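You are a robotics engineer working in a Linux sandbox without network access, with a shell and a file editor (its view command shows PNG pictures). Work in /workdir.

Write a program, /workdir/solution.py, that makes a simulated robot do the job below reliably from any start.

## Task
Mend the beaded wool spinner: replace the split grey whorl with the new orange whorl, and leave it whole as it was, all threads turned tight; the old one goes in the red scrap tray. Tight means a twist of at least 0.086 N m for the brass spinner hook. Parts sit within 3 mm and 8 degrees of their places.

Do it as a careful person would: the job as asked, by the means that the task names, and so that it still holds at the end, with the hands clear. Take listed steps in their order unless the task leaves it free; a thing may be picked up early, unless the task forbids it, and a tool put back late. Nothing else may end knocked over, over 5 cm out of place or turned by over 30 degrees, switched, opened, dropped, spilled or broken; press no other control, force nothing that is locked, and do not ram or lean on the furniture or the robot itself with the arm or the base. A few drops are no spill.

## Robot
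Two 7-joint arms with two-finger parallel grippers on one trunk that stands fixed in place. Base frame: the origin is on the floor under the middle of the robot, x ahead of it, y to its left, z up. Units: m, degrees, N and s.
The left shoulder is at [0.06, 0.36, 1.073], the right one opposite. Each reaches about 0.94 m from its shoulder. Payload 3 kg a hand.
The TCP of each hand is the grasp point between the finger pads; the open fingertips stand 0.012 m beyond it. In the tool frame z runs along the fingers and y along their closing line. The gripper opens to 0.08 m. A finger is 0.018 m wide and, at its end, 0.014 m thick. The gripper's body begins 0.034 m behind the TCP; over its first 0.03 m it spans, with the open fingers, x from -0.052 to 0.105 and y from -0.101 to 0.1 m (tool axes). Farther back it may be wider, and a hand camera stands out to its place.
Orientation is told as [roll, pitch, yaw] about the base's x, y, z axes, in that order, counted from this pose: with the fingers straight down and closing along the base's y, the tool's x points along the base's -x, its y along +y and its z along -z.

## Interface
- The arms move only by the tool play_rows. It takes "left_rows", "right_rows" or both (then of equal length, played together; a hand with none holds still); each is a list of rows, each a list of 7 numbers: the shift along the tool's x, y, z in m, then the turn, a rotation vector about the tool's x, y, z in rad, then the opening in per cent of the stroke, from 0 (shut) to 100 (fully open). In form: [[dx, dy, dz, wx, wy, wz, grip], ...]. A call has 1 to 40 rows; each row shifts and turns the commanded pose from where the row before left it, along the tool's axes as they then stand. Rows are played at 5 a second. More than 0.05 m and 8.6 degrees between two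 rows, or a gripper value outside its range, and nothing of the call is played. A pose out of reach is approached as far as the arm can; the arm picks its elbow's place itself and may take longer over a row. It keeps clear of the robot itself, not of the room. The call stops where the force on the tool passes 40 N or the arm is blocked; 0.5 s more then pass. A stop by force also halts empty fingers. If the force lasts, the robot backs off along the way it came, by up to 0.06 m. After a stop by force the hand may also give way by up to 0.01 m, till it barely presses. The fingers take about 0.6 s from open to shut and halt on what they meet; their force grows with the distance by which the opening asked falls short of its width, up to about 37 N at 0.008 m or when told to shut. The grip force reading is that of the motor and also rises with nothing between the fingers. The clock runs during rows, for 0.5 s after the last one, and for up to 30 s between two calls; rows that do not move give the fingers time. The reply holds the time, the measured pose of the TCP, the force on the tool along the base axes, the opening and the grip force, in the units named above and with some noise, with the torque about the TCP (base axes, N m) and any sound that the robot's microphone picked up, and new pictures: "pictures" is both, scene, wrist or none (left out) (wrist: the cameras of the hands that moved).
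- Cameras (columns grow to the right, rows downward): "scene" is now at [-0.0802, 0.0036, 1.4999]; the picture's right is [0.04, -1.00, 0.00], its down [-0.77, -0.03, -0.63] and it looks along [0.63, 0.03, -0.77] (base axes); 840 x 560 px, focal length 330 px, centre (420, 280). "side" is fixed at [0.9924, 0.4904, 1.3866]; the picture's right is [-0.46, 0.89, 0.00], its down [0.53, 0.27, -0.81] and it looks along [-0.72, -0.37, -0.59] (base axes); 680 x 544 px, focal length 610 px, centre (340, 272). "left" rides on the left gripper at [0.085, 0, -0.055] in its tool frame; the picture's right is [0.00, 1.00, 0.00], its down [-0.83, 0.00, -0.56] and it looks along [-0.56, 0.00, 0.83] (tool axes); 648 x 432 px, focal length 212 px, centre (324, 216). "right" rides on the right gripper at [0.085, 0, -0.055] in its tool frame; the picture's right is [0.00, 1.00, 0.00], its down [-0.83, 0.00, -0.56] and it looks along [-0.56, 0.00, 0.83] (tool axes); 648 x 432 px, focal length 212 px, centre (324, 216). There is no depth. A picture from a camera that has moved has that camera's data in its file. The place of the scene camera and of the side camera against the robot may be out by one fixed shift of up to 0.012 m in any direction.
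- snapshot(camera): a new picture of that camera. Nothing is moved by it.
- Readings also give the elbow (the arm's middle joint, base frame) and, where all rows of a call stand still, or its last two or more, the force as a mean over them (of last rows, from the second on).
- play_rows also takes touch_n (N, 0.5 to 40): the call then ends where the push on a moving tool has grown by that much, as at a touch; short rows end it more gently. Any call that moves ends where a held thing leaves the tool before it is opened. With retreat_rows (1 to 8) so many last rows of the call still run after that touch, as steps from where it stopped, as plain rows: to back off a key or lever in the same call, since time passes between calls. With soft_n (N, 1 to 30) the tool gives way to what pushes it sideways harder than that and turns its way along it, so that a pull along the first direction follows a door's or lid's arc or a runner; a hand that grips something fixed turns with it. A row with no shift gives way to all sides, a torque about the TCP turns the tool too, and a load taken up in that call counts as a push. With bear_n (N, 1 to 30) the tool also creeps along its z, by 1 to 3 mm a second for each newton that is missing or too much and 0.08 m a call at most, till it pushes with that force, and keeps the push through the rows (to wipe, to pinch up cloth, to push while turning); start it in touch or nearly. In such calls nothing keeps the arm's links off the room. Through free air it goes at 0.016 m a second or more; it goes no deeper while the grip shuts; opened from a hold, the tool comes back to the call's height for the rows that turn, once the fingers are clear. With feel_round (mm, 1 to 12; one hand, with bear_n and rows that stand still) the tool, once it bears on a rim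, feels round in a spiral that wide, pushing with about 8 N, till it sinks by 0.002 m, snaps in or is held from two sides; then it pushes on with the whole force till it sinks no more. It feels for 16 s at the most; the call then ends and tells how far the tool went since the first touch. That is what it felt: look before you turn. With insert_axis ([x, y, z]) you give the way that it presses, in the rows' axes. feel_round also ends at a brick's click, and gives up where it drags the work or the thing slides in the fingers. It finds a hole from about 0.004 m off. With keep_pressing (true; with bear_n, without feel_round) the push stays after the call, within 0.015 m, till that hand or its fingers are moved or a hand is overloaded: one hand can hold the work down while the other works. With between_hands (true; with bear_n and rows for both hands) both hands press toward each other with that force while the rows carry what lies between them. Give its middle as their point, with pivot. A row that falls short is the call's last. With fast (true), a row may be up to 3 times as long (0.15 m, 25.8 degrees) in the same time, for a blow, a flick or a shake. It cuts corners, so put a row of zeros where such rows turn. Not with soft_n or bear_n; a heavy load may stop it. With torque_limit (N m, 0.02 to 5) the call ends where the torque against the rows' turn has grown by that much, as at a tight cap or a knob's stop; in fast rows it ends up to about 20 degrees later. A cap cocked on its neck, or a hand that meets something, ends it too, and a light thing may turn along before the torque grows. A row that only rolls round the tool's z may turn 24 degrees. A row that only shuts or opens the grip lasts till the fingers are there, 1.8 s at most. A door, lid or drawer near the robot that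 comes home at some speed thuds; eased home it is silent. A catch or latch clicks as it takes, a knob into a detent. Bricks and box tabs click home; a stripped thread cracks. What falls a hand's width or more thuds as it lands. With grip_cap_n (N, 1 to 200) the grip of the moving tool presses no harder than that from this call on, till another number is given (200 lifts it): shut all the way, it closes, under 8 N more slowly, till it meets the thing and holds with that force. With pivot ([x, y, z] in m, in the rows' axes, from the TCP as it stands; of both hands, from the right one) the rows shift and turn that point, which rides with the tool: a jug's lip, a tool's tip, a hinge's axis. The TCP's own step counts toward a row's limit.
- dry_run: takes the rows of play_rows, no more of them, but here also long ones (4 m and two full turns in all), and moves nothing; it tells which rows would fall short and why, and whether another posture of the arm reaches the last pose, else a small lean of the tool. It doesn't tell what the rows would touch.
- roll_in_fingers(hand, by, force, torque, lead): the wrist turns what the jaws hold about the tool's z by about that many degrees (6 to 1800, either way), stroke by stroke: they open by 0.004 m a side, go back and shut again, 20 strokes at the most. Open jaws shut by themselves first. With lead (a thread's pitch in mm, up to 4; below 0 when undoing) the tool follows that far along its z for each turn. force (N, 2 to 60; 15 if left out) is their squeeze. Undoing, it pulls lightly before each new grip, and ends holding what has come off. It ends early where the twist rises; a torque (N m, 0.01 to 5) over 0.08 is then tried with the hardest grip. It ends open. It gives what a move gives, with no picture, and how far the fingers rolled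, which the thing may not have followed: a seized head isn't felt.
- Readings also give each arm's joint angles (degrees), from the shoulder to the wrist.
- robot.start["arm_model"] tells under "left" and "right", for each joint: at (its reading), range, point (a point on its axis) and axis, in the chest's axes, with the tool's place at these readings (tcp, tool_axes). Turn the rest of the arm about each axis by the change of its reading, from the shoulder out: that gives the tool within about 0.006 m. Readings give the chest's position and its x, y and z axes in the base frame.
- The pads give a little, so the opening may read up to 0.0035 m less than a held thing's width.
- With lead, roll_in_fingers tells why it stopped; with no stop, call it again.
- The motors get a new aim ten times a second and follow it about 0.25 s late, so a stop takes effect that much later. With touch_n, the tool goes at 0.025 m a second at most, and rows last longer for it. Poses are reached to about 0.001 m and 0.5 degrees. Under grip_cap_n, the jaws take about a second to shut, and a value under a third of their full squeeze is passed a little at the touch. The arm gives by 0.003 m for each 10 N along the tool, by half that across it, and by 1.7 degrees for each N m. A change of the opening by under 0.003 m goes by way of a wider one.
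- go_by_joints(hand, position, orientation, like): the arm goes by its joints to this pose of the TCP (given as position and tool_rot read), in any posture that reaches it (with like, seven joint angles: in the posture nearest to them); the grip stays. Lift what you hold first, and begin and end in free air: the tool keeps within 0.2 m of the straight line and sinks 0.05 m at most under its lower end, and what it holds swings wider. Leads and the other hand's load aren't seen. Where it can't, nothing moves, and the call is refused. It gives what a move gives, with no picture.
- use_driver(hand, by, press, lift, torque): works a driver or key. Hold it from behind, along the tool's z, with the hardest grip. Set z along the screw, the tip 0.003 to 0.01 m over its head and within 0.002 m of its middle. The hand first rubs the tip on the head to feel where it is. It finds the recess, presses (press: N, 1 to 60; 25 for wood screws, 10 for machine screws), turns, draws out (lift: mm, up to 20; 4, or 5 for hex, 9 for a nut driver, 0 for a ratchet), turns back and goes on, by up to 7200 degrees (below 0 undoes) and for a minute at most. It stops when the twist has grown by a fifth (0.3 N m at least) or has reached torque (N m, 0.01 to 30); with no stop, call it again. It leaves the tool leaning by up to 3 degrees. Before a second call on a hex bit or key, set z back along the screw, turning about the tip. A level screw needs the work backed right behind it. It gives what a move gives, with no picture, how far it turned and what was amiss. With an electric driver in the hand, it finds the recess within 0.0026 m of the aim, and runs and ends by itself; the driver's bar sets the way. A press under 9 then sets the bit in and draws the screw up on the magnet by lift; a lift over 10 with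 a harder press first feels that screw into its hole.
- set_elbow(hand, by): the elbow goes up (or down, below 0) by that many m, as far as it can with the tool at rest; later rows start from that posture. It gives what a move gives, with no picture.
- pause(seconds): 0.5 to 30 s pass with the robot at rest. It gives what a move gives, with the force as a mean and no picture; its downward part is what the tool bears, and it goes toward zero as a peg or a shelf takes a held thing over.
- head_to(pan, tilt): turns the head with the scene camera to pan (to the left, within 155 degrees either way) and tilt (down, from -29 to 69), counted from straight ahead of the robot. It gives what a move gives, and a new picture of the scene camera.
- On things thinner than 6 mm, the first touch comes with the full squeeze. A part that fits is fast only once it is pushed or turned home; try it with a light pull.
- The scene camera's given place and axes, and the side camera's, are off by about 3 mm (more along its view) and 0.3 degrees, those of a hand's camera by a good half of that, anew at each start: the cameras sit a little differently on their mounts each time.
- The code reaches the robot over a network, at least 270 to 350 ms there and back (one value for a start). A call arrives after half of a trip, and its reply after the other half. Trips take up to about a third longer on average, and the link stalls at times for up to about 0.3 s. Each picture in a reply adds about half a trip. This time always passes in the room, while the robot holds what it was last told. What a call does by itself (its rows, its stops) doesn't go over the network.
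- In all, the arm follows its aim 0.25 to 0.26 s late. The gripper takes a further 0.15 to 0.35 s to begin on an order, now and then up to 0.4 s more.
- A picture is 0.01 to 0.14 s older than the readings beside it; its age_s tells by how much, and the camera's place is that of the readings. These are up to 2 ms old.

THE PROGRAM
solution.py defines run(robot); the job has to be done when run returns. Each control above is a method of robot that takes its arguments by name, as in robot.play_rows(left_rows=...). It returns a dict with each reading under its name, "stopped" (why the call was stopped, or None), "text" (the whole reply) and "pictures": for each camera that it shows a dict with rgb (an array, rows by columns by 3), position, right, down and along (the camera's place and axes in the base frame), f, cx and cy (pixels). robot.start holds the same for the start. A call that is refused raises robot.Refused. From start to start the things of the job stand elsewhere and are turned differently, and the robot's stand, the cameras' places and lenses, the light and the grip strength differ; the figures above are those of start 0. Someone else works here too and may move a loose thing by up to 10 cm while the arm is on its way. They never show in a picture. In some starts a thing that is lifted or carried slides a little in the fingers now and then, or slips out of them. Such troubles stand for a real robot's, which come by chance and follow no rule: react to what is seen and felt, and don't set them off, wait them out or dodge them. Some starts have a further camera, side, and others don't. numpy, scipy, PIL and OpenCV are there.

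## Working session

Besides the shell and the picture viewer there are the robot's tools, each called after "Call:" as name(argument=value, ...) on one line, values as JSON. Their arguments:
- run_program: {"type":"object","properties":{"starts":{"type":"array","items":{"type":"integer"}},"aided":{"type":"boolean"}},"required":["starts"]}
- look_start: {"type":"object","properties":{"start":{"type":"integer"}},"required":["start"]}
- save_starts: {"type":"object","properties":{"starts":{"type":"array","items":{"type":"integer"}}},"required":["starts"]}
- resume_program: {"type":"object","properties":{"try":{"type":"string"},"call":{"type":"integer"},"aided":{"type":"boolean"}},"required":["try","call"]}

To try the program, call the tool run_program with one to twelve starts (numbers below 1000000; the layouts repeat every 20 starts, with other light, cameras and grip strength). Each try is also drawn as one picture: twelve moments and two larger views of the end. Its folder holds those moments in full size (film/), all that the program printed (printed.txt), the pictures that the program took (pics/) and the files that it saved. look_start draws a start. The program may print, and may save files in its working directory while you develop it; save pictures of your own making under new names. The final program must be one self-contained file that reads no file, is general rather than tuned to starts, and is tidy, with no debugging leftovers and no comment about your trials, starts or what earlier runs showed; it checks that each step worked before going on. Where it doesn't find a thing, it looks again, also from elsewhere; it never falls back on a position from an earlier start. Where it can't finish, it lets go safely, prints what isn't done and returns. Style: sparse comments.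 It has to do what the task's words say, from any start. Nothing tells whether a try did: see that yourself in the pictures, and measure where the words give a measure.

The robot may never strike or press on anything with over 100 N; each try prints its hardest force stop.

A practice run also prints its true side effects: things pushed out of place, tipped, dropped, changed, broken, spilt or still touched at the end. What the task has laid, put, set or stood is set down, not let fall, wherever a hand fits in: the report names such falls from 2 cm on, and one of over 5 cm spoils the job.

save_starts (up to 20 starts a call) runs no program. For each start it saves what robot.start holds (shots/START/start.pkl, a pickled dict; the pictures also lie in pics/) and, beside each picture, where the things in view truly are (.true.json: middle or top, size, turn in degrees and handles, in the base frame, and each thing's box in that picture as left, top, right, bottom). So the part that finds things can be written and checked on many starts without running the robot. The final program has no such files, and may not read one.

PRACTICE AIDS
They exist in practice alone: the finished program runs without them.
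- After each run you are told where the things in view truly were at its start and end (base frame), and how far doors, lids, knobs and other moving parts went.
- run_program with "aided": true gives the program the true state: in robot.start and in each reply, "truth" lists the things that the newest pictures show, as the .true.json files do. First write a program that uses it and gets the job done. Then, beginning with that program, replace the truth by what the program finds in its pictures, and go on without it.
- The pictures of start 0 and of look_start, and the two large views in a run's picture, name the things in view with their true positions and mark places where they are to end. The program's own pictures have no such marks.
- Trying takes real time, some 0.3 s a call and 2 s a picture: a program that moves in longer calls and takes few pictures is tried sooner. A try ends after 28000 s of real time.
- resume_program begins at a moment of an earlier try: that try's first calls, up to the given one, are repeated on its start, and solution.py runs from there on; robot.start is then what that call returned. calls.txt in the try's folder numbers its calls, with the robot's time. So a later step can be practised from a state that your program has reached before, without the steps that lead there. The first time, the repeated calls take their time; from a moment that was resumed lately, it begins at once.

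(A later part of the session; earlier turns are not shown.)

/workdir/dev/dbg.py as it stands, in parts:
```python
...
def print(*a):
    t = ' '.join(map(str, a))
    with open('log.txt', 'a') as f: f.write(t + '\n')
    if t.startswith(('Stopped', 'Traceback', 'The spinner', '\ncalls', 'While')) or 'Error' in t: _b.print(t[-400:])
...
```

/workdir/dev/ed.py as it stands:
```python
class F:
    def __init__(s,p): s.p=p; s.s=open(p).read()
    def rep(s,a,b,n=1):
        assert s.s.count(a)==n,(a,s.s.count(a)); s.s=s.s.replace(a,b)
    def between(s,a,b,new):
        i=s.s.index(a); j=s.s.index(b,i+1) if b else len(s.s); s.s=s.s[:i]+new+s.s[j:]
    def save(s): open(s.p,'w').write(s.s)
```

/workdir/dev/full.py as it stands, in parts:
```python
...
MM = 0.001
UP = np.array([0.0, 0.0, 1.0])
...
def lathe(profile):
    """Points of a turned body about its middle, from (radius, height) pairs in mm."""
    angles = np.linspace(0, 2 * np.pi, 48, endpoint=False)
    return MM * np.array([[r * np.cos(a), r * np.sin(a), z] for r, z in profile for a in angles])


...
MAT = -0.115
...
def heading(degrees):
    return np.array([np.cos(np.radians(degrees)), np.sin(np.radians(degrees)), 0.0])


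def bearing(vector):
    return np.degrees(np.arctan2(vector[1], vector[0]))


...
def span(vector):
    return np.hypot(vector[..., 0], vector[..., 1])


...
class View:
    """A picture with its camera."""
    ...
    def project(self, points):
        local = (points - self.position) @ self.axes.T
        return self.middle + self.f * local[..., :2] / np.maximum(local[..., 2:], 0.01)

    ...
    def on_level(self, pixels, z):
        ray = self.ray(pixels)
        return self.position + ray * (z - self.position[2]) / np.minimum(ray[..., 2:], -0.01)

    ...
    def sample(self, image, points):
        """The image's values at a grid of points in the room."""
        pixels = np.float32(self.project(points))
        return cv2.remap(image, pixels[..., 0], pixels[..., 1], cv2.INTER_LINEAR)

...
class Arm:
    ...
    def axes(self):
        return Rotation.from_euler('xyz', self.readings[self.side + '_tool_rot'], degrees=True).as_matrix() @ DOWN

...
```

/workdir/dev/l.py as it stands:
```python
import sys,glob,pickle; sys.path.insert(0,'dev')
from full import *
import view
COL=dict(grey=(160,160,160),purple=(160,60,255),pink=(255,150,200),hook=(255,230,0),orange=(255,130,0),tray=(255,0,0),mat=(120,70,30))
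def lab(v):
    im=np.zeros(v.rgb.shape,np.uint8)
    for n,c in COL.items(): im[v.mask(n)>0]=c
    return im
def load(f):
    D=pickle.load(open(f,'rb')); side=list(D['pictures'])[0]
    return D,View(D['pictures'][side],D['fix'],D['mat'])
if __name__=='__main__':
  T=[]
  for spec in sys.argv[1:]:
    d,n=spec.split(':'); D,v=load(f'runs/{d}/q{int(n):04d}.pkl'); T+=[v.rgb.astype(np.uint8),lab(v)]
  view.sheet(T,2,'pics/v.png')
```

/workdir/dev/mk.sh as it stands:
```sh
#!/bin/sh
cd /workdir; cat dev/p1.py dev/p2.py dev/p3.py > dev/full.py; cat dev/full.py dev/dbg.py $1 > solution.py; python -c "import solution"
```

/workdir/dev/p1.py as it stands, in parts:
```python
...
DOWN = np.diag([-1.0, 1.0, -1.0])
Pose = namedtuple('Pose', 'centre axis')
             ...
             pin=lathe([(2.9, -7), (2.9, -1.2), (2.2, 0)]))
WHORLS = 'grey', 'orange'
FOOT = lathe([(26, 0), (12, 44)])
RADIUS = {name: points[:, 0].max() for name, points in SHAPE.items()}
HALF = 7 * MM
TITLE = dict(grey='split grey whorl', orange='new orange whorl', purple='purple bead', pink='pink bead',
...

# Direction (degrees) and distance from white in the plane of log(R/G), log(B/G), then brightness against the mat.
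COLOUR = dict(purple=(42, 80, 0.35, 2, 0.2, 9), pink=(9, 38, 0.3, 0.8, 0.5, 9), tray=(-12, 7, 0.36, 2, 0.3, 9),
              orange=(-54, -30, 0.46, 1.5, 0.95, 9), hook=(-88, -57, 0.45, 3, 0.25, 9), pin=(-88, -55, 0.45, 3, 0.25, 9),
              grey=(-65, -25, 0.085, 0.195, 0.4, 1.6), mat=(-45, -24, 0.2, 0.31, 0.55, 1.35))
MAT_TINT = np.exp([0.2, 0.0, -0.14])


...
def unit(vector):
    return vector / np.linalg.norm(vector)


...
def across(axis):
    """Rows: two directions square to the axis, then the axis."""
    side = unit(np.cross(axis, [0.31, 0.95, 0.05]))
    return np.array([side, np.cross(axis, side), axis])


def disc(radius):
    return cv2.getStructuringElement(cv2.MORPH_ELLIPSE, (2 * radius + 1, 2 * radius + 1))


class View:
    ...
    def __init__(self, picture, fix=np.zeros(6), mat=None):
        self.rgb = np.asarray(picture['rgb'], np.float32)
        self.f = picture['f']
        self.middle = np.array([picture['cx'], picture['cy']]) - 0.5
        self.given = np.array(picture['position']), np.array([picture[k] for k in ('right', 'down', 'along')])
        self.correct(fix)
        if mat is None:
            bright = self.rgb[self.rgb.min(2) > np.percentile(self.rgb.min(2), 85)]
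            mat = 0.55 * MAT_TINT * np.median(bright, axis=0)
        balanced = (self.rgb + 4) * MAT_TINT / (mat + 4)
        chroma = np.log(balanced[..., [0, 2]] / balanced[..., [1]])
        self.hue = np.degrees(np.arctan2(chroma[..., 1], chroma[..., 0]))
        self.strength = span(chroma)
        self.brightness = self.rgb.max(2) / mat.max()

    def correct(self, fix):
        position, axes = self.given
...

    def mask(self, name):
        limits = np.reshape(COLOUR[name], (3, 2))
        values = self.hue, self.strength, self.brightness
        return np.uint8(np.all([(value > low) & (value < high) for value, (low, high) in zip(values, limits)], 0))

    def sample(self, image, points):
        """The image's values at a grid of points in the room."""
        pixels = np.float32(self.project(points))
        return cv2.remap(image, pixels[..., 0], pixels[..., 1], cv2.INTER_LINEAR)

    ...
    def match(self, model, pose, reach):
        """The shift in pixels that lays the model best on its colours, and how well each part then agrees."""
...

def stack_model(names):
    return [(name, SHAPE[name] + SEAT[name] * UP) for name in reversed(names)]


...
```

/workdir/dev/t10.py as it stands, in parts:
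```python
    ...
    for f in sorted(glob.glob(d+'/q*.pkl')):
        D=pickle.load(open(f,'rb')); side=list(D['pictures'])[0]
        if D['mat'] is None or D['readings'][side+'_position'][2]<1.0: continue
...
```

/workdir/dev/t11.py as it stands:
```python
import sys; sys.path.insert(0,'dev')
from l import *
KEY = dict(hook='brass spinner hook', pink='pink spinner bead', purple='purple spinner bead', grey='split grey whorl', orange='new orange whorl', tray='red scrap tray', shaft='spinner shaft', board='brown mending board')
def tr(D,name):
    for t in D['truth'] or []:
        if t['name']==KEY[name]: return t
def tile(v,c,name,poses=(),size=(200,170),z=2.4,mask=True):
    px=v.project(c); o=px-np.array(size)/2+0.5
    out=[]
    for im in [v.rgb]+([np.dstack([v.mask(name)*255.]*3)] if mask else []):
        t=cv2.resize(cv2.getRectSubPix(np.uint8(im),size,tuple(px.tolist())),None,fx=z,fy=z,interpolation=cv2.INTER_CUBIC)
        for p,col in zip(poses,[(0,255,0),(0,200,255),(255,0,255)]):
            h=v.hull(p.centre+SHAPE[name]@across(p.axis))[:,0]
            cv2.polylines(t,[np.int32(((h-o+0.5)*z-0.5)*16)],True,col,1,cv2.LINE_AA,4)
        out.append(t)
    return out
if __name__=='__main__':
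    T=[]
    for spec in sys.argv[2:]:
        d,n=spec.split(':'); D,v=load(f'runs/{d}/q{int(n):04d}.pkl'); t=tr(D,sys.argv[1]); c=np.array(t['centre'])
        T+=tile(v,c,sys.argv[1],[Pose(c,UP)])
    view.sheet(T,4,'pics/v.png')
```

View /workdir/pics/v.png

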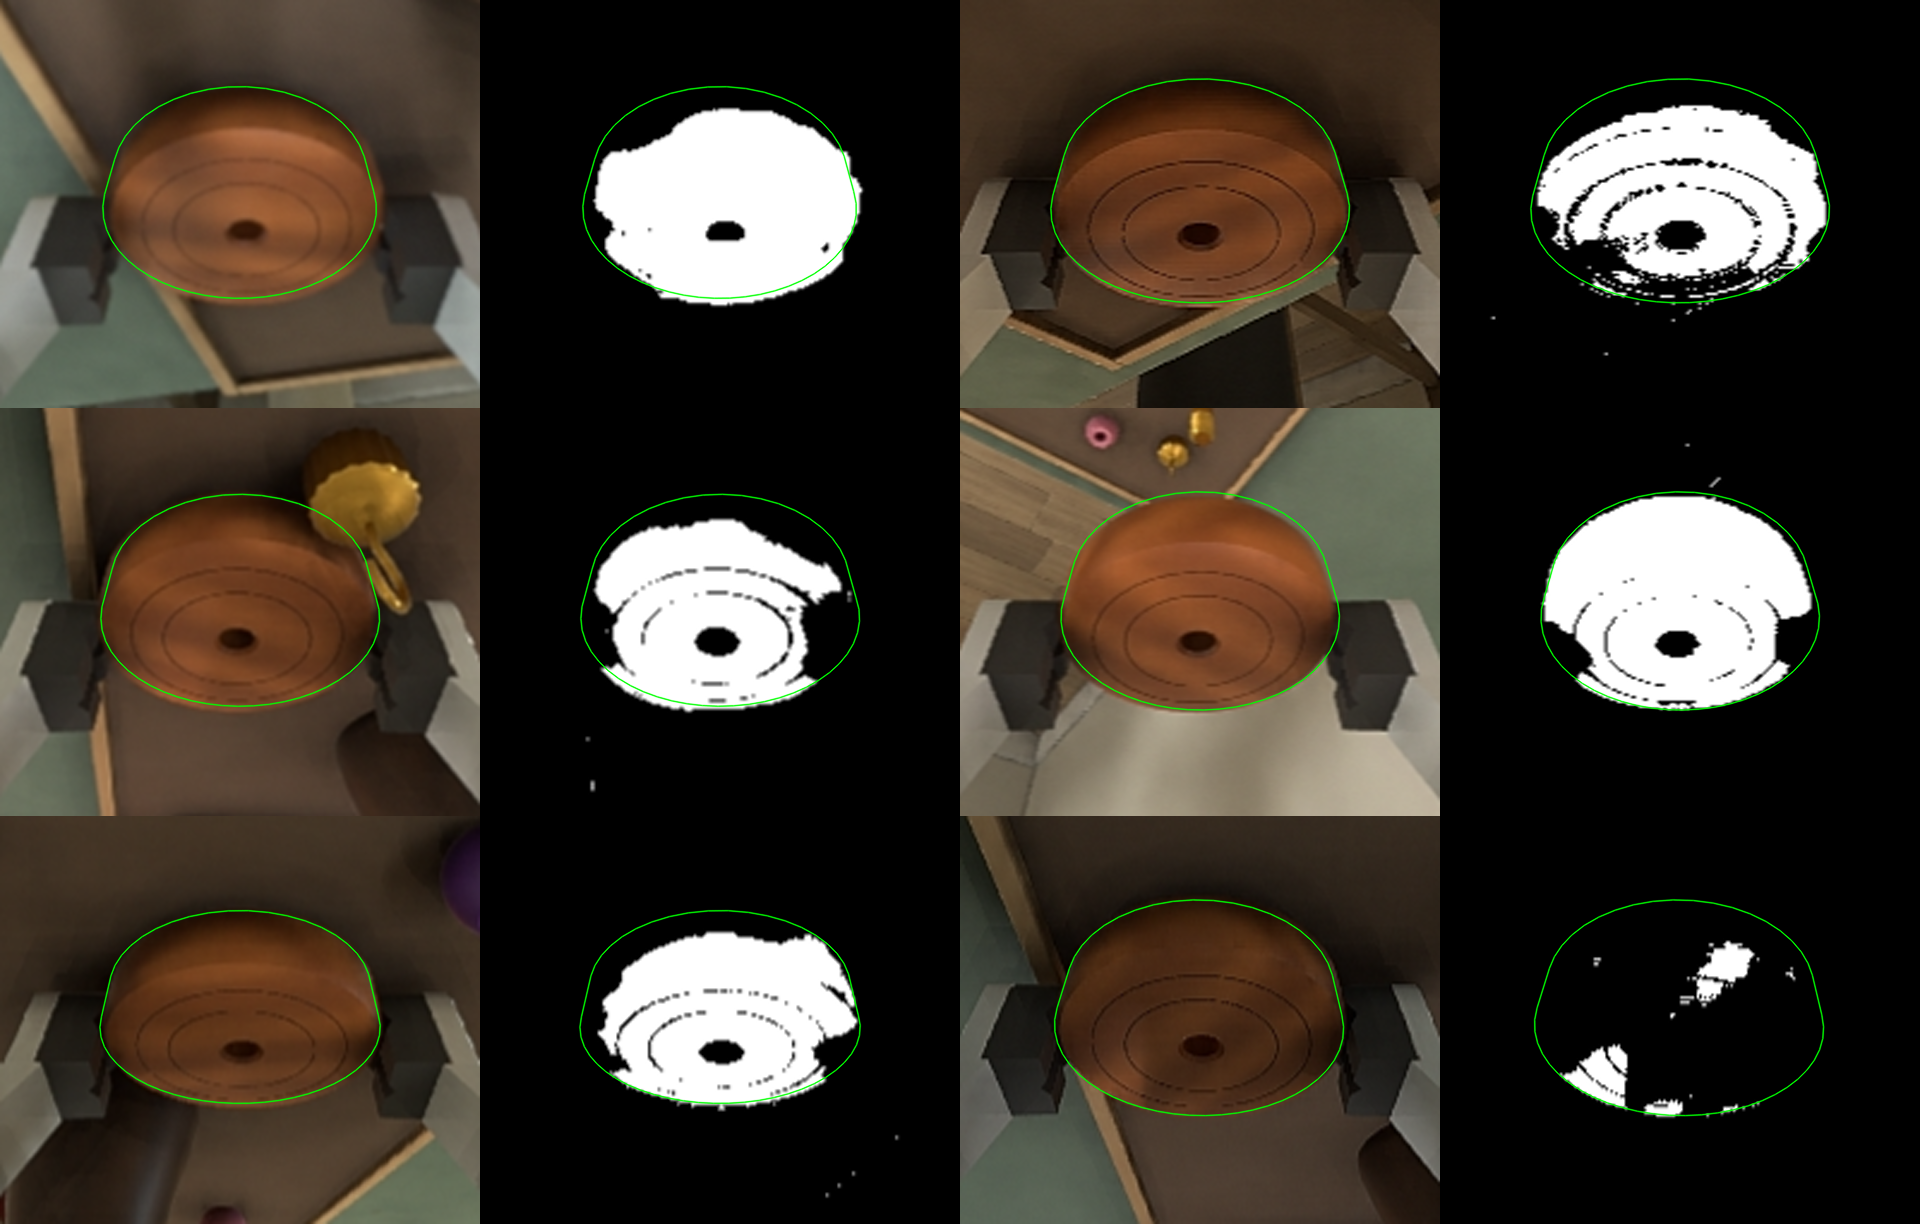

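```bash
cd /workdir; cat > dev/t12.py <<'E'
import sys,re,os; sys.path.insert(0,'dev')
from t11 import *
np.set_printoptions(suppress=True,precision=3,linewidth=200)
def runs(pat='runs/02[01]_*'): return [r for r in sorted(glob.glob(pat)) if os.path.exists(r+'/log.txt')]
def qs(r): return sorted(glob.glob(r+'/q*.pkl'))
def mat_of(r):
    f=r+'/mat.npy'
    if os.path.exists(f): return np.load(f)
    Ds=[]
    for q in qs(r):
        D=pickle.load(open(q,'rb'))
        if D['mat'] is not None: break
        Ds.append(D)
    ring = D['collar'] + MAT * UP + lathe([(45, 0), (55, 0), (65, 0)])[None]
    V=[View(list(d['pictures'].values())[0],D['fix']) for d in Ds]
    c=np.vstack([v.sample(v.rgb,ring)[0] for v in V]); c=c[c.min(1)>0]
    t=np.log(c[:,[0,2]]/c[:,[1]]); alike=span(t[:,None]-t)<0.03
    sel=alike[alike.sum(1).argmax()]; m=np.median(c[sel],axis=0)
    print(r,len(c),sel.sum(),m,D['mat'],np.log(m[[0,2]]/m[1])-np.log(D['mat'][[0,2]]/D['mat'][1]))
    np.save(f,m); return m
def load2(q):
    D=pickle.load(open(q,'rb')); return D,View(list(D['pictures'].values())[0],D['fix'],mat_of(os.path.dirname(q)))
if __name__=='__main__':
  for r in runs(): mat_of(r)
  for r in runs():
    S={k:[] for k in('orange','side','foot','grey')}
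    for q in qs(r)[8:]:
        D,v=load2(q)
        def add(k,P):
            S[k].append(np.stack([v.sample(np.float32(a),P[None])[0] for a in (v.hue,v.strength,v.brightness)],1))
        for n in('orange','grey'):
            t=tr(D,n)
            if t and t['tilt']<4 and np.linalg.norm(np.array(t['centre'])-v.position)<0.16 and (t['centre'][2]<0.78 or D['held']==n):
                c=np.array(t['centre']); add(n,c+lathe([(9,6.8),(17,6)]))
                if n=='orange': b=bearing(v.position-c); add('side',c+np.array([0.0269*heading(b+a)+z*UP for a in range(-40,41,5) for z in(-.002,0,.002)]))
        if not D['held'] and 0.2<np.linalg.norm(D['collar']+MAT*UP-v.position) and span(D['collar']-v.position)>0.08:
            c=D['collar']+MAT*UP; b=bearing(v.position-c); add('foot',c+np.array([0.021*heading(b+a)+0.015*UP for a in range(-60,61,10)]))
    print(r[5:],end=' ')
    for k,a in S.items():
        if a:
            a=np.vstack(a); a=a[a[:,2]>0]; p=np.percentile(a,[10,90],axis=0); print(f'| {k} h{p[0,0]:.0f}..{p[1,0]:.0f} s{p[0,1]:.2f}..{p[1,1]:.2f} b{p[0,2]:.2f}..{p[1,2]:.2f}',end=' ')
    print()
E
python dev/t12.py
```

```text
runs/020_start40 1008 515 [90.45  69.375 51.498] [90.781 69.886 50.203] [0.004 0.033]
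runs/020_start52 1004 598 [94.279 73.941 54.955] [92.748 71.471 53.303] [-0.018 -0.003]
runs/020_start58 1003 557 [77.293 59.023 41.688] [77.889 59.94  41.602] [0.008 0.017]
runs/021_start43 1008 559 [80.453 63.116 46.312] [80.245 62.816 45.5  ] [-0.002  0.013]
runs/021_start46 1004 497 [93.75  77.875 63.912] [93.865 76.061 62.591] [-0.025 -0.003]
runs/021_start48 1008 402 [99.278 78.812 58.391] [101.812  76.658  56.026] [-0.053  0.014]
runs/021_start49 1007 554 [114.891  92.371  74.518] [112.766  90.52   73.   ] [-0.002  0.   ]
runs/021_start50 1004 622 [91.236 73.65  59.031] [89.293 71.953 58.248] [-0.002 -0.01 ]
runs/021_start51 1002 408 [79.312 63.5   46.972] [80.83  62.769 46.375] [-0.031  0.001]
runs/021_start55 1004 514 [92.035 75.912 59.54 ] [92.302 72.934 58.   ] [-0.043 -0.014]
runs/021_start57 1006 665 [78.    56.822 38.188] [77.027 56.611 38.309] [ 0.009 -0.007]
runs/021_start59 1008 564 [120.512  90.824  66.382] [119.926  88.894  65.476] [-0.017 -0.008]
runs/021_start64 1008 669 [93.828 77.842 55.719] [92.787 77.127 55.657] [ 0.002 -0.008]
runs/021_start65 1001 494 [76.863 59.264 41.792] [76.203 58.462 41.   ] [-0.005  0.006]
runs/021_start74 1008 652 [100.729  77.812  59.906] [99.497 77.164 59.719] [ 0.004 -0.005]
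020_start40 | orange h-44..-32 s0.46..0.73 b0.93..1.61 | side h-52..-41 s0.52..0.88 b0.38..1.20 | foot h-44..-32 s0.19..0.53 b0.50..0.70 | grey h-60..-49 s0.13..0.17 b0.64..0.88 
020_start52 | orange h-42..-28 s0.48..0.69 b1.27..1.69 | side h-49..-39 s0.72..1.00 b0.36..0.69 | foot h-45..-34 s0.06..0.55 b0.36..0.67 | grey h-55..-42 s0.12..0.17 b0.74..1.15 
020_start58 | orange h-44..-31 s0.46..0.74 b1.14..1.62 | side h-50..-39 s0.62..0.88 b0.86..1.77 | foot h-45..-18 s0.22..0.52 b0.54..1.01 
021_start43 | orange h-46..-37 s0.58..0.76 b1.09..1.75 | side h-52..-46 s0.77..1.01 b0.58..1.37 | foot h-44..46 s0.09..0.52 b0.53..0.81 | grey h-56..-45 s0.13..0.17 b0.72..0.96 
021_start46 | orange h-44..-37 s0.55..0.72 b0.95..1.61 | side h-50..-44 s0.79..0.96 b0.56..1.18 | foot h-44..-32 s0.40..0.55 b0.48..0.68 | grey h-59..-45 s0.14..0.17 b0.72..1.07 
021_start48 | orange h-46..-38 s0.63..0.77 b0.99..1.64 | side h-52..-47 s0.84..0.98 b0.77..1.26 | foot h-45..-36 s0.45..0.57 b0.50..0.67 | grey h-54..-44 s0.13..0.19 b0.75..1.03 
021_start49 | orange h-43..-15 s0.23..0.70 b0.81..1.31 | side h-51..-46 s0.81..0.92 b0.70..1.41 | foot h-47..-36 s0.14..0.53 b0.40..0.69 | grey h-63..-48 s0.14..0.19 b0.50..0.86 
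021_start50 | orange h-47..-37 s0.60..0.75 b0.77..1.34 | side h-53..-46 s0.77..0.98 b0.51..1.17 | foot h-45..-33 s0.30..0.52 b0.47..0.69 | grey h-62..-46 s0.13..0.18 b0.54..0.80 
021_start51 | orange h-36..-1 s0.22..0.54 b1.16..1.63 | side h-52..-46 s0.83..1.00 b0.47..1.27 | foot h-46..-35 s0.40..0.59 b0.46..0.69 | grey h-59..-43 s0.13..0.19 b0.61..0.84 
021_start55 | orange h-42..-38 s0.64..0.75 b1.26..1.52 | side h-44..-33 s0.31..0.75 b0.50..0.72 | foot h-44..-19 s0.05..0.56 b0.47..0.67 
021_start57 | orange h-42..-30 s0.49..0.67 b1.27..1.67 | side h-53..-45 s0.83..1.07 b0.50..0.90 | foot h-45..-13 s0.13..0.58 b0.46..0.82 | grey h-53..-37 s0.11..0.16 b0.74..0.98 
021_start59 | orange h-47..-41 s0.70..0.77 b1.29..1.67 | side h-51..-44 s0.34..0.80 b0.44..0.87 | foot h-44..-36 s0.45..0.54 b0.49..0.65 | grey h-58..-45 s0.14..0.18 b0.58..0.90 
021_start64 | orange h-41..21 s0.14..0.67 b1.12..1.61 | side h-51..-42 s0.58..0.87 b0.67..1.37 | foot h-44..-1 s0.10..0.53 b0.49..0.70 | grey h-52..-38 s0.10..0.16 b0.77..0.95 
021_start65 | orange h-49..-40 s0.63..0.84 b0.87..1.38 | side h-54..-45 s0.75..1.04 b0.39..1.31 | foot h-48..-36 s0.07..0.57 b0.52..0.72 | grey h-61..-46 s0.13..0.18 b0.68..0.93 
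021_start74 | orange h-46..-37 s0.61..0.75 b1.03..1.49 | side h-53..-46 s0.75..0.96 b0.62..1.39 | foot h-43..-33 s0.26..0.51 b0.51..0.78 | grey h-55..-44 s0.13..0.16 b0.71..0.91 
```

```bash
cd /workdir; grep -n "pick_up(orange\|note_grasp(orange" runs/021_start51/log.txt runs/021_start64/log.txt runs/021_start49/log.txt | cut -c1-130; grep -B8 -A3 "Could not screw" runs/021_start49/log.txt | cut -c1-220; ls runs/021_start51/q02[4-7]*.pkl runs/021_start64/q02[3-4]*.pkl runs/021_start49/q02[2-3]*.pkl | tr '\n' ' ' | sed 's/runs.021_start//g'
```

```text
runs/021_start51/log.txt:58:#238 t444.8 > pick_up(orange,P([0.6205 0.0483 0.7546] [0. 0.]))
runs/021_start51/log.txt:62:#251 t473.8 > pick_up(orange,P([0.6183 0.049  0.7546] [0. 0.]))
runs/021_start51/log.txt:66:#264 t497.4 > pick_up(orange,P([0.6183 0.0488 0.7546] [0. 0.]))
runs/021_start51/log.txt:67:  #275 note_grasp(orange,P([0.6176 0.0505 0.756 ] [-1.7  2.6])) -> None [orange [0.619, 0.049, 0.755] 
runs/021_start64/log.txt:49:#227 t420.1 > pick_up(orange,P([ 0.5547 -0.0978  0.7543] [0. 0.]))
runs/021_start64/log.txt:50:  #242 note_grasp(orange,P([ 0.5556 -0.0973  0.7564] [-0.7 -0.4])) -> None [orange [0.555, -0.097, 0.7
runs/021_start49/log.txt:48:#218 t402.8 > pick_up(orange,P([ 0.6246 -0.1003  0.7546] [0. 0.]))
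runs/021_start49/log.txt:49:  #231 note_grasp(orange,P([ 0.6235 -0.0995  0.7558] [ 1.4 -1.1])) -> None [orange [0.622, -0.099, 0.7
  !! #343 in hand pink off [-1.8 -0.  -0.1] tilt 0 pitch -0 w 0.0174
  #345 sight(pin,-7.6705,-0.0031) -> P([ 0.6003 -0.031   0.9114] [-0. -0.]) [shaft [0.603, -0.029, 0.83] y-137.0 t1] collar [ 0.6027 -0.0296] grasp [ 0.3525 -0.      6.5265]
  #351 peck([ 0.6003 -0.031   0.9114],0.0070) -> 0.0072 off [ 0.1 -0.1 -7.2] F [-1.0, -0.3, -0.1]
  #359 sight(pink) -> P([ 0.6005 -0.0314  0.8977] [0. 0.]) [pink [0.601, -0.031, 0.898] y164.0 t1] collar [ 0.6027 -0.0298]
#359 t651.3 > bring(hook,screw_on,is_seated)
  #363 survey {'hook': [0.551, -0.118], 'grey': [0.694, 0.017]} tray ([0.694  0.0204 0.7586],45) spots 366 seen ['hook']
#363 t655.7 > pick_up(hook,P([ 0.5511 -0.1182  0.7546] [0. 0.]))
  !! #369 hook moved [ 0.552 -0.117  0.763] -> [ 0.525 -0.031  0.763] tilt 0
Could not screw on the hook: it is no longer where it was seen. Trying again.
#369 t670.6 > bring(hook,screw_on,is_seated)
  #374 survey {'hook': [0.525, -0.033], 'grey': [0.702, 0.029]} tray ([0.7    0.0234 0.7586],48) spots 387 seen ['grey', 'hook']
#374 t677.0 > pick_up(hook,P([ 0.5246 -0.0326  0.7546] [0. 0.]))
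49/q0222.pkl 49/q0224.pkl 49/q0226.pkl 49/q0231.pkl 49/q0235.pkl 49/q0237.pkl 51/q0242.pkl 51/q0244.pkl 51/q0246.pkl 51/q0249.pkl 51/q0251.pkl 51/q0255.pkl 51/q0257.pkl 51/q0259.pkl 51/q0262.pkl 51/q0264.pkl 51/q0268.pkl 51/q0270.pkl 51/q0272.pkl 51/q0275.pkl 51/q0279.pkl 64/q0231.pkl 64/q0233.pkl 64/q0235.pkl 64/q0242.pkl 64/q0246.pkl 64/q0248.pkl 
```

```bash
cd /workdir; python dev/t11.py orange 021_start51:242 021_start51:246 021_start51:275 021_start64:233 021_start64:242 021_start49:226
```

```text
(no output)
```

View /workdir/pics/v.png

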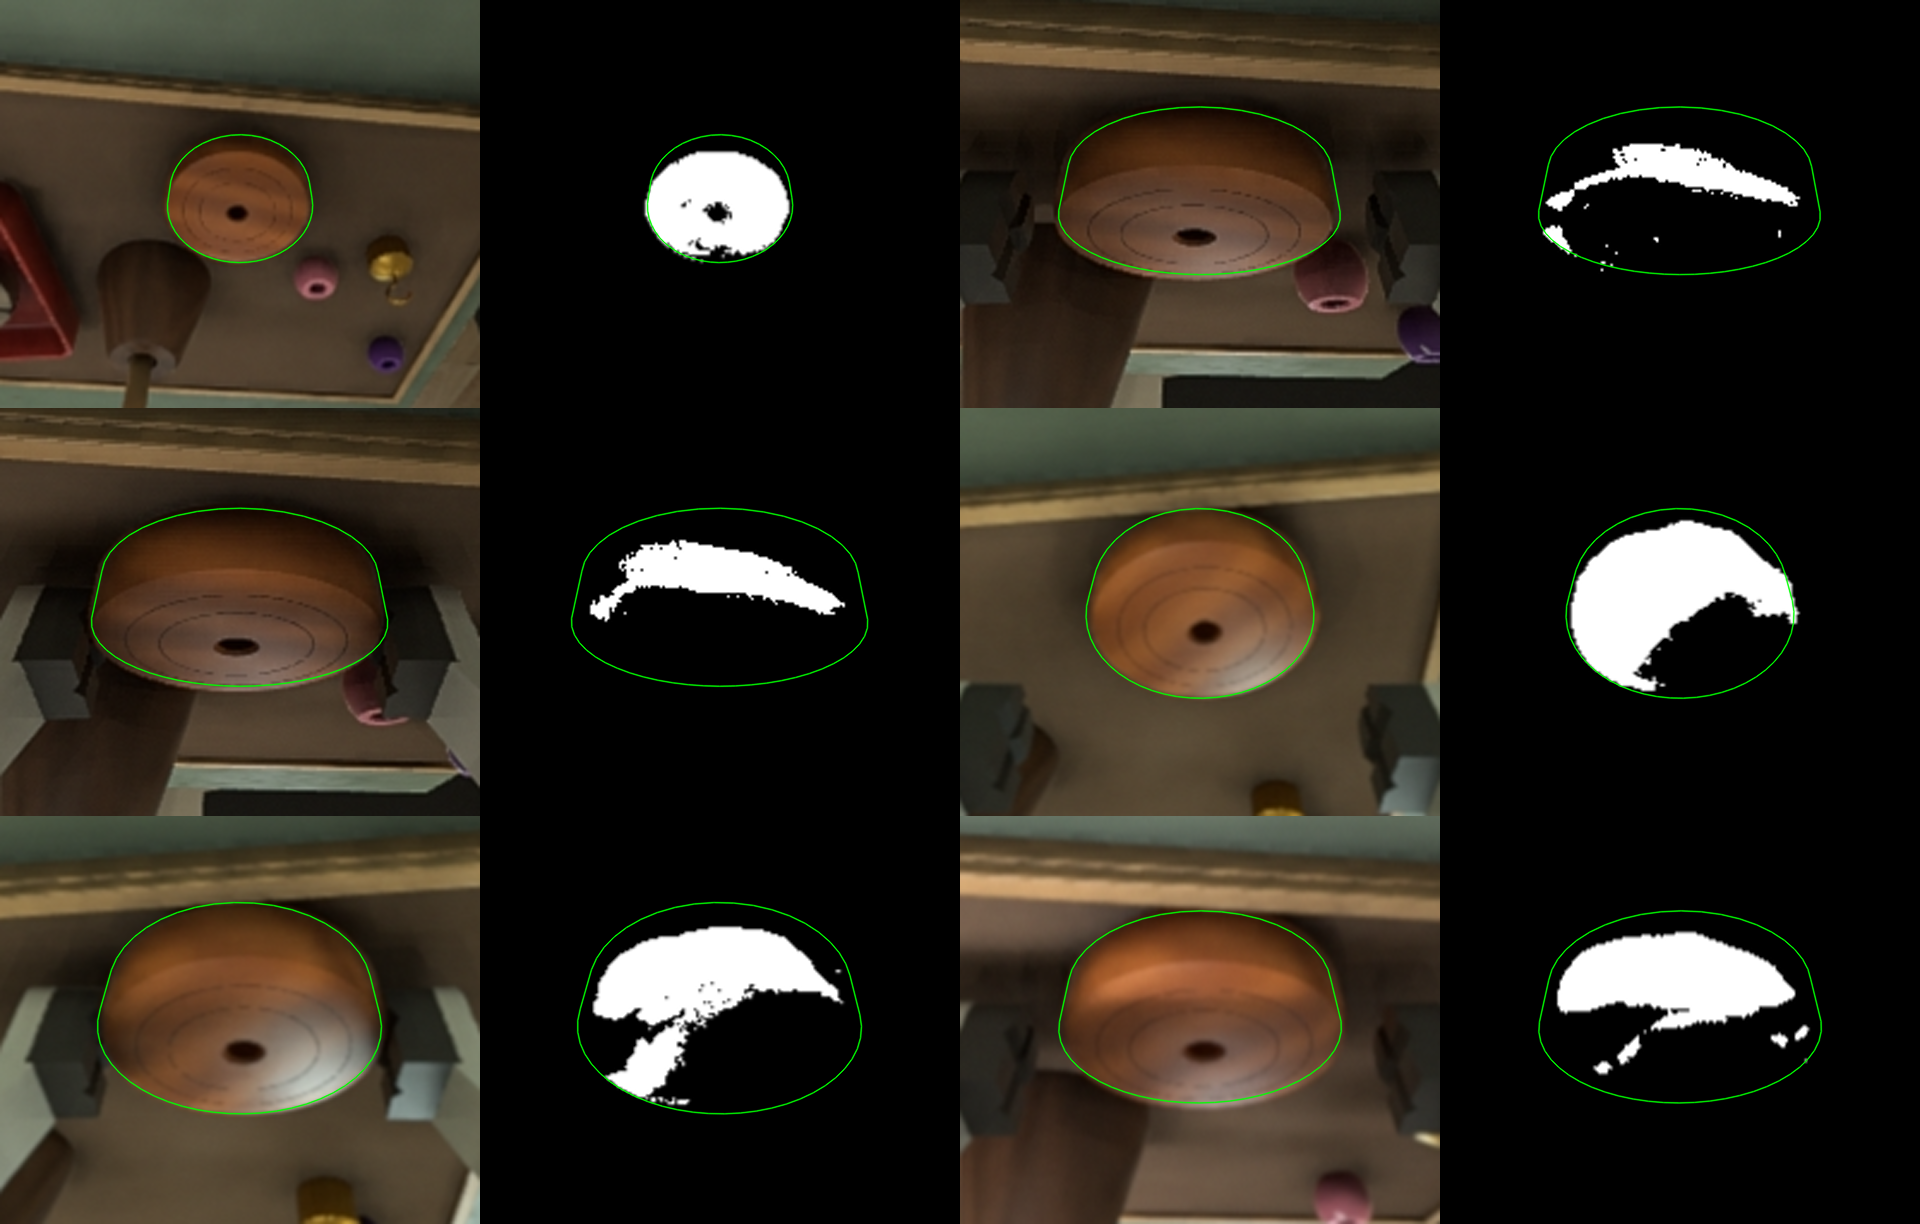

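```bash
cd /workdir; cat > dev/t13.py <<'E'
import sys; sys.path.insert(0,'dev')
from t12 import *
def dark(v,s):
    g=np.log(v.rgb.sum(2)+12); return cv2.GaussianBlur(g,(0,0),s)-g
R=np.arange(1,30,0.1); Z=np.arange(3,9,0.1)
for name in ('orange','grey'):
  acc=np.zeros((len(Z),len(R))); n=0; prof=np.zeros(len(R))
  for r in runs():
    for q in qs(r)[8:]:
        D=pickle.load(open(q,'rb')); t=tr(D,name)
        if not(t and t['tilt']<1): continue
        c=np.array(t['centre']); p=list(D['pictures'].values())[0]
        if not(np.linalg.norm(c-p['position'])<0.135 and (c[2]<0.78 or D['held']==name)): continue
        v=View(p,D['fix'],mat_of(r)); d=dark(v,2.)
        # centre on the bore
        g=np.log(v.rgb.sum(2)+12); px=v.project(c+0.007*UP)
        w=cv2.getRectSubPix(g,(31,25),tuple(px.tolist())); w=np.clip((np.median(w)+w.min())/2-w,0,None)>0
        m=cv2.moments(np.uint8(w)); px=px+[m['m10']/m['m00']-15,m['m01']/m['m00']-12]
        top=v.on_level(px,c[2]+0.007); c=top-0.007*UP
        if n<0: print(top-np.array(t['centre']))
        a=np.linspace(0,6.28,60); U=np.stack([np.cos(a),np.sin(a),0*a],1)
        for i,z in enumerate(Z): acc[i]+=v.sample(d,c+MM*(R[:,None,None]*U+z*UP)).mean(1)
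        prof+=v.sample(g,c+MM*(R[:,None,None]*U+7*UP)).mean(1); n+=1
  acc/=n; print(name,n, (prof/n)[10:45:2].round(2))
  for lo,hi in((5,11),(11,17),(17,23),(23,29)):
    s=(R>lo)&(R<hi); i,j=np.unravel_index(acc[:,s].argmax(),acc[:,s].shape); print(lo,hi,'r',R[s][j].round(1),'z',Z[i].round(1),acc[:,s].max().round(3))
E
python dev/t13.py
```

```text
orange 58 [3.89 3.92 3.96 4.03 4.14 4.28 4.46 4.64 4.8  4.91 4.98 5.03 5.06 5.09 5.12 5.14 5.16 5.17]
5 11 r 5.0 z 4.6 0.05
11 17 r 13.8 z 7.7 0.121
17 23 r 19.8 z 7.6 0.106
23 29 r 26.6 z 7.0 0.077
grey 19 [3.21 3.24 3.3  3.4  3.53 3.69 3.85 4.   4.13 4.23 4.31 4.36 4.4  4.43 4.46 4.48 4.5  4.53]
5 11 r 5.0 z 4.7 0.035
11 17 r 13.9 z 7.6 0.064
17 23 r 19.8 z 7.5 0.064
23 29 r 27.5 z 4.4 0.063
```

```bash
cd /workdir; cp dev/p1.py dev/p1_v2.bak; cp dev/p2.py dev/p2_v2.bak; cp dev/p3.py dev/p3_v2.bak; python - <<'E'
import sys; sys.path.insert(0,'dev')
from ed import F
f=F('dev/p1.py')
f.rep("""WHORLS = 'grey', 'orange'
""","""WHORLS = 'grey', 'orange'
BORE = lathe([(3.25, 6.4)])
GROOVES = lathe([(13.8, 7), (19.8, 7)])
""")
f.between("# Direction (degrees)","MAT_TINT =","""# Direction (degrees) and distance from white in the plane of log(R/G), log(B/G), then brightness against the mat.
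COLOUR = dict(purple=[42, 80, 0.35, 2, 0.2, 9], pink=[9, 38, 0.3, 0.8, 0.5, 9], tray=[-12, 7, 0.36, 2, 0.3, 9],
              orange=[[-54, -28, 0.46, 1.5, 0.9, 9], [-57, -34, 0.6, 1.5, 0.25, 9]],
              hook=[-88, -57, 0.45, 3, 0.25, 9], pin=[-88, -55, 0.45, 3, 0.25, 9],
              grey=[-70, -30, 0.085, 0.2, 0.4, 1.6], mat=[-45, -24, 0.2, 0.31, 0.55, 1.35])
""")
f.rep("""        self.brightness = self.rgb.max(2) / mat.max()
""","""        self.brightness = self.rgb.max(2) / mat.max()
        self.hollows = cv2.morphologyEx(np.log(self.rgb.sum(2) + 12), cv2.MORPH_BLACKHAT, disc(8))
""")
f.between("    def mask(self, name):","    def sample(","""    def mask(self, name):
        if name == 'bore':
            return np.uint8(self.hollows > 0.55)
        values = self.hue, self.strength, self.brightness
        return np.uint8(np.any([np.all([(value > low) & (value < high) for value, (low, high) in zip(values, limits)], 0)
                                for limits in np.reshape(COLOUR[name], (-1, 3, 2))], 0))

""")
f.rep("""def stack_model(names):""","""def held_whorl(view, pose, hinge):
    \"\"\"A whorl's pose by its bore and the grooves round it; it may have slid, or turned about the hinge.\"\"\"
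    shift, score = view.match([('bore', BORE)], pose, 22)
    if score[0] < 0.4:
        return None
    bore = pose.centre + BORE[0, 2] * pose.axis
    ray = unit(view.ray(view.project(bore) + shift))
    bores = view.position + ray * ((bore - view.position) @ ray + MM * np.arange(-9, 9, 0.4)[:, None])
    poses = []
    for turn in np.radians(np.arange(-26, 27)):
        axis = Rotation.from_rotvec(turn * hinge).apply(pose.axis)
        centres = bores - BORE[0, 2] * axis
        dark = view.sample(np.minimum(view.hollows, 0.3), centres[:, None] + GROOVES @ across(axis)).mean(1)
        poses.append((dark.max(), turn, Pose(centres[dark.argmax()], axis)))
    return max(poses)[2]


def stack_model(names):""")
f.save()
E
sh dev/mk.sh; cat > dev/t14.py <<'E'
import sys; sys.path.insert(0,'dev')
from t12 import *
def tool(D):
    s=list(D['pictures'])[0]; r=D['readings']
    return np.array(r[s+'_position']), Rotation.from_euler('xyz', r[s+'_tool_rot'], degrees=True).as_matrix() @ DOWN
if __name__=='__main__':
 for name in ('orange','grey'):
  for r in runs():
    for q in qs(r)[8:]:
        D=pickle.load(open(q,'rb')); t=tr(D,name)
        if D['held']!=name or not t: continue
        v=View(list(D['pictures'].values())[0],D['fix'],mat_of(r)); p,A=tool(D); g=Pose(*D['grasp'])
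        e=held_whorl(v,Pose(p+A@g.centre,A@g.axis),A[:,1])
        if e is None: print(q,'None'); continue
        err=((e.centre-t['centre'])@A*1e3).round(1); tilt=np.degrees(np.arccos(e.axis[2]))
        print(name,q[5:-4],err,'tilt %.0f true %d'%(tilt,t['tilt']), '<<<' if abs(err).max()>1.5 or abs(tilt-t['tilt'])>2.5 else '')
E
python dev/t14.py > /tmp/o.txt; grep -c . /tmp/o.txt; grep orange /tmp/o.txt | head -50; grep grey /tmp/o.txt | grep "<<<\|None" | head -20
```

```text
63
orange 020_start40/q0251 [ 0.8 -0.4 -0.7] tilt 21 true 2 <<<
orange 020_start40/q0253 [ 1.8 -0.3 -0.6] tilt 23 true 2 <<<
orange 020_start52/q0252 [ 1.1 -0.2  0.1] tilt 11 true 14 <<<
orange 020_start52/q0254 [ 1.2  0.5 -0.7] tilt 12 true 14 
orange 020_start58/q0244 [ 3.6  1.1 -2.3] tilt 24 true 3 <<<
orange 020_start58/q0246 [ 8.2 -0.4 -4.9] tilt 23 true 3 <<<
orange 021_start43/q0234 [ 1.9  0.  -1.2] tilt 3 true 3 <<<
orange 021_start43/q0236 [ 0.6  0.4 -0.3] tilt 3 true 3 
orange 021_start46/q0228 [ 2.6  0.2 -2.2] tilt 25 true 12 <<<
orange 021_start46/q0230 [ 1.4  1.4 -1.4] tilt 12 true 12 
orange 021_start46/q0290 [ 2.3  0.2 -2.6] tilt 25 true 1 <<<
orange 021_start46/q0292 [ 3.3  0.8 -1.8] tilt 25 true 1 <<<
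orange 021_start48/q0369 [ 2.  -0.4 -1.9] tilt 3 true 3 <<<
orange 021_start48/q0371 [ 2.8  1.3 -1.3] tilt 5 true 3 <<<
orange 021_start49/q0235 [ 1.5  0.2 -1. ] tilt 2 true 2 
orange 021_start49/q0237 [11.2  1.4 -7. ] tilt 26 true 2 <<<
orange 021_start50/q0258 [ 2.4  0.6 -0.6] tilt 1 true 0 <<<
orange 021_start50/q0260 [ 1.3  0.9 -0.6] tilt 1 true 1 
orange 021_start51/q0279 [ 2.6  0.5 -1.7] tilt 18 true 3 <<<
orange 021_start51/q0281 [ 0.9 -0.6 -0.5] tilt 5 true 3 
orange 021_start57/q0258 [0.1 0.1 0.2] tilt 13 true 12 
orange 021_start57/q0260 [-0.4  0.2 -1.8] tilt 19 true 12 <<<
orange 021_start57/q0317 [ 1.4 -0.1 -0.9] tilt 9 true 13 <<<
orange 021_start57/q0319 [-0.   0.6 -2.1] tilt 20 true 12 <<<
orange 021_start64/q0246 [ 1.2  0.  -1.3] tilt 3 true 3 
orange 021_start64/q0248 [ 1.5  1.1 -1. ] tilt 1 true 2 
orange 021_start65/q0248 [ 1.4  0.2 -1.3] tilt 0 true 2 
orange 021_start65/q0250 [ 1.2  0.1 -0.8] tilt 2 true 2 
orange 021_start74/q0244 [ 0.5 -0.2 -0.5] tilt 3 true 2 
orange 021_start74/q0246 [ 1.  -0.6 -0.8] tilt 2 true 2 
orange 021_start74/q0300 [ 0.8  0.3 -1.1] tilt 0 true 1 
orange 021_start74/q0302 [ 1.  -0.4 -0.5] tilt 0 true 1 
orange 021_start74/q0358 [ 2.1 -0.3 -1.8] tilt 0 true 1 <<<
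orange 021_start74/q0385 [ 0.9 -0.3 -0.3] tilt 12 true 12 
orange 021_start74/q0387 [ 1.6 -0.4 -0.4] tilt 12 true 12 <<<
grey 020_start40/q0206 [ 1.9 -0.3 -0.7] tilt 0 true 1 <<<
grey 020_start58/q0205 [ 2.6  0.2 -1.6] tilt 12 true 12 <<<
grey 020_start58/q0209 [ 2.1  0.7 -1.4] tilt 13 true 12 <<<
grey 021_start43/q0201 [ 1.8  0.4 -0.8] tilt 0 true 1 <<<
grey 021_start43/q0205 [ 1.8  0.5 -0.6] tilt 1 true 1 <<<
grey 021_start46/q0199 [ 2.1  0.9 -1.7] tilt 0 true 0 <<<
grey 021_start48/q0272 [-0.1 -1.6 -0.2] tilt 1 true 0 <<<
grey 021_start49/q0200 [ 3.  -0.6 -1.4] tilt 2 true 2 <<<
grey 021_start49/q0204 [ 2.5 -1.1 -1.2] tilt 2 true 2 <<<
grey 021_start57/q0216 [ 1.6 -0.1 -1.1] tilt 1 true 1 <<<
grey 021_start59/q0226 [ 2.4 -0.1 -1.7] tilt 2 true 0 <<<
grey 021_start59/q0230 [ 2.6 -0.6 -1.8] tilt 1 true 0 <<<
grey 021_start64/q0213 [ 3.1  0.8 -1. ] tilt 26 true 0 <<<
grey 021_start74/q0216 [ 1.9 -0.3 -0.6] tilt 1 true 0 <<<
```

```bash
cd /workdir; python - <<'E'
import sys; sys.path.insert(0,'dev')
from ed import F
f=F('dev/p1.py')
f.rep("lathe([(13.8, 7), (19.8, 7)])","lathe([(14.05, 7), (20.2, 7)])")
f.rep("""        self.hollows = cv2.morphologyEx(np.log(self.rgb.sum(2) + 12), cv2.MORPH_BLACKHAT, disc(8))
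""","""        self.shade = np.log(self.rgb.sum(2) + 12)
""")
f.rep("np.uint8(self.hollows > 0.55)","np.uint8(cv2.morphologyEx(self.shade, cv2.MORPH_BLACKHAT, disc(8)) > 0.55)")
f.between("    bore = pose.centre + BORE[0, 2]","def stack_model","""    bore = pose.centre + BORE[0, 2] * pose.axis
    rays = view.ray(view.project(bore) + shift + np.mgrid[-1:1.1:0.5, -1:1.1:0.5].reshape(2, -1).T)
    depths = (bore - view.position) @ view.axes[2] + MM * np.arange(-9, 9, 0.5)
    bores = view.position + np.vstack([depth * rays for depth in depths])
    lines = np.clip(cv2.GaussianBlur(view.shade, (0, 0), 1.5) - view.shade, -0.06, 0.06)
    poses = []
    for turn in np.radians(np.arange(-26, 27)):
        axis = Rotation.from_rotvec(turn * hinge).apply(pose.axis)
        centres = bores - BORE[0, 2] * axis
        dark = view.sample(lines, centres[:, None] + GROOVES @ across(axis)).mean(1)
        poses.append((dark.max(), turn, Pose(centres[dark.argmax()], axis)))
    held_whorl.score = max(poses)[0]
    return max(poses)[2]


""")
f.save()
E
sh dev/mk.sh; sed -i "s/'<<<' if abs/'%.3f'%held_whorl.score,'<<<' if abs/" dev/t14.py; time python dev/t14.py > /tmp/o.txt;  grep orange /tmp/o.txt | head -50; grep grey /tmp/o.txt | grep "<<<\|None" | head -20
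```

```text
orange 020_start40/q0251 [-2.  -0.2  1.1] tilt 2 true 2 0.039 <<<
orange 020_start40/q0253 [-0.1 -0.5  0.6] tilt 3 true 2 0.042 
orange 020_start52/q0252 [-0.5 -0.2  0.6] tilt 13 true 14 0.010 
orange 020_start52/q0254 [-0.8  0.7  0.1] tilt 14 true 14 0.029 
orange 020_start58/q0244 [ 0.   0.8 -0. ] tilt 3 true 3 0.033 
orange 020_start58/q0246 [0.2 0.  0. ] tilt 3 true 3 0.025 
orange 021_start43/q0234 [-0.1  0.3  0.2] tilt 3 true 3 0.031 
orange 021_start43/q0236 [-1.2  0.4  0.9] tilt 3 true 3 0.032 
orange 021_start46/q0228 [-1.2 -0.  -0.5] tilt 12 true 12 0.045 
orange 021_start46/q0230 [-0.3  1.4  0.2] tilt 12 true 12 0.047 
orange 021_start46/q0290 [-1.   0.2 -0.4] tilt 1 true 1 0.045 
orange 021_start46/q0292 [-0.6  0.6  0.6] tilt 1 true 1 0.042 
orange 021_start48/q0369 [-0.8 -0.4 -0. ] tilt 2 true 3 0.044 
orange 021_start48/q0371 [ 0.1  1.1 -0.1] tilt 3 true 3 0.042 
orange 021_start49/q0235 [-0.2  0.5  0.1] tilt 2 true 2 0.038 
orange 021_start49/q0237 [ 0.2  1.5 -0.3] tilt 3 true 2 0.030 
orange 021_start50/q0258 [0.8 0.8 0.5] tilt 1 true 0 0.025 
orange 021_start50/q0260 [-0.3  0.6  0.5] tilt 1 true 1 0.026 
orange 021_start51/q0279 [ 0.1  0.1 -0.1] tilt 3 true 3 0.037 
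orange 021_start51/q0281 [-0.1 -0.1  0.9] tilt 3 true 3 0.031 
orange 021_start57/q0258 [-2.1  0.4  1.3] tilt 12 true 12 0.024 <<<
orange 021_start57/q0260 [-4.7  0.3  2.3] tilt 9 true 12 0.002 <<<
orange 021_start57/q0317 [-0.9 -0.1  0. ] tilt 12 true 13 0.024 
orange 021_start57/q0319 [-3.6  0.4  1.8] tilt 9 true 12 0.001 <<<
orange 021_start64/q0246 [-0.6  0.   0.1] tilt 3 true 3 0.039 
orange 021_start64/q0248 [-0.5  0.9  0.9] tilt 2 true 2 0.040 
orange 021_start65/q0248 [ 0.6  0.2 -0. ] tilt 2 true 2 0.034 
orange 021_start65/q0250 [-0.5  0.3  0.4] tilt 2 true 2 0.029 
orange 021_start74/q0244 [-0.8 -0.5  0.1] tilt 2 true 2 0.028 
orange 021_start74/q0246 [-0.6 -0.4  0.4] tilt 2 true 2 0.031 
orange 021_start74/q0300 [-0.9  0.3  0.1] tilt 0 true 1 0.036 
orange 021_start74/q0302 [-0.4 -0.4  0.5] tilt 0 true 1 0.036 
orange 021_start74/q0358 [-0.6 -0.5  0.3] tilt 1 true 1 0.036 
orange 021_start74/q0385 [-0.9 -0.6  0.9] tilt 12 true 12 0.034 
orange 021_start74/q0387 [-0.1 -0.4  0.8] tilt 12 true 12 0.035 
grey 021_start57/q0220 [-1.6  0.2  0.1] tilt 1 true 1 0.017 <<<
real	0m13.665s
user	0m13.552s
sys	0m0.255s
```

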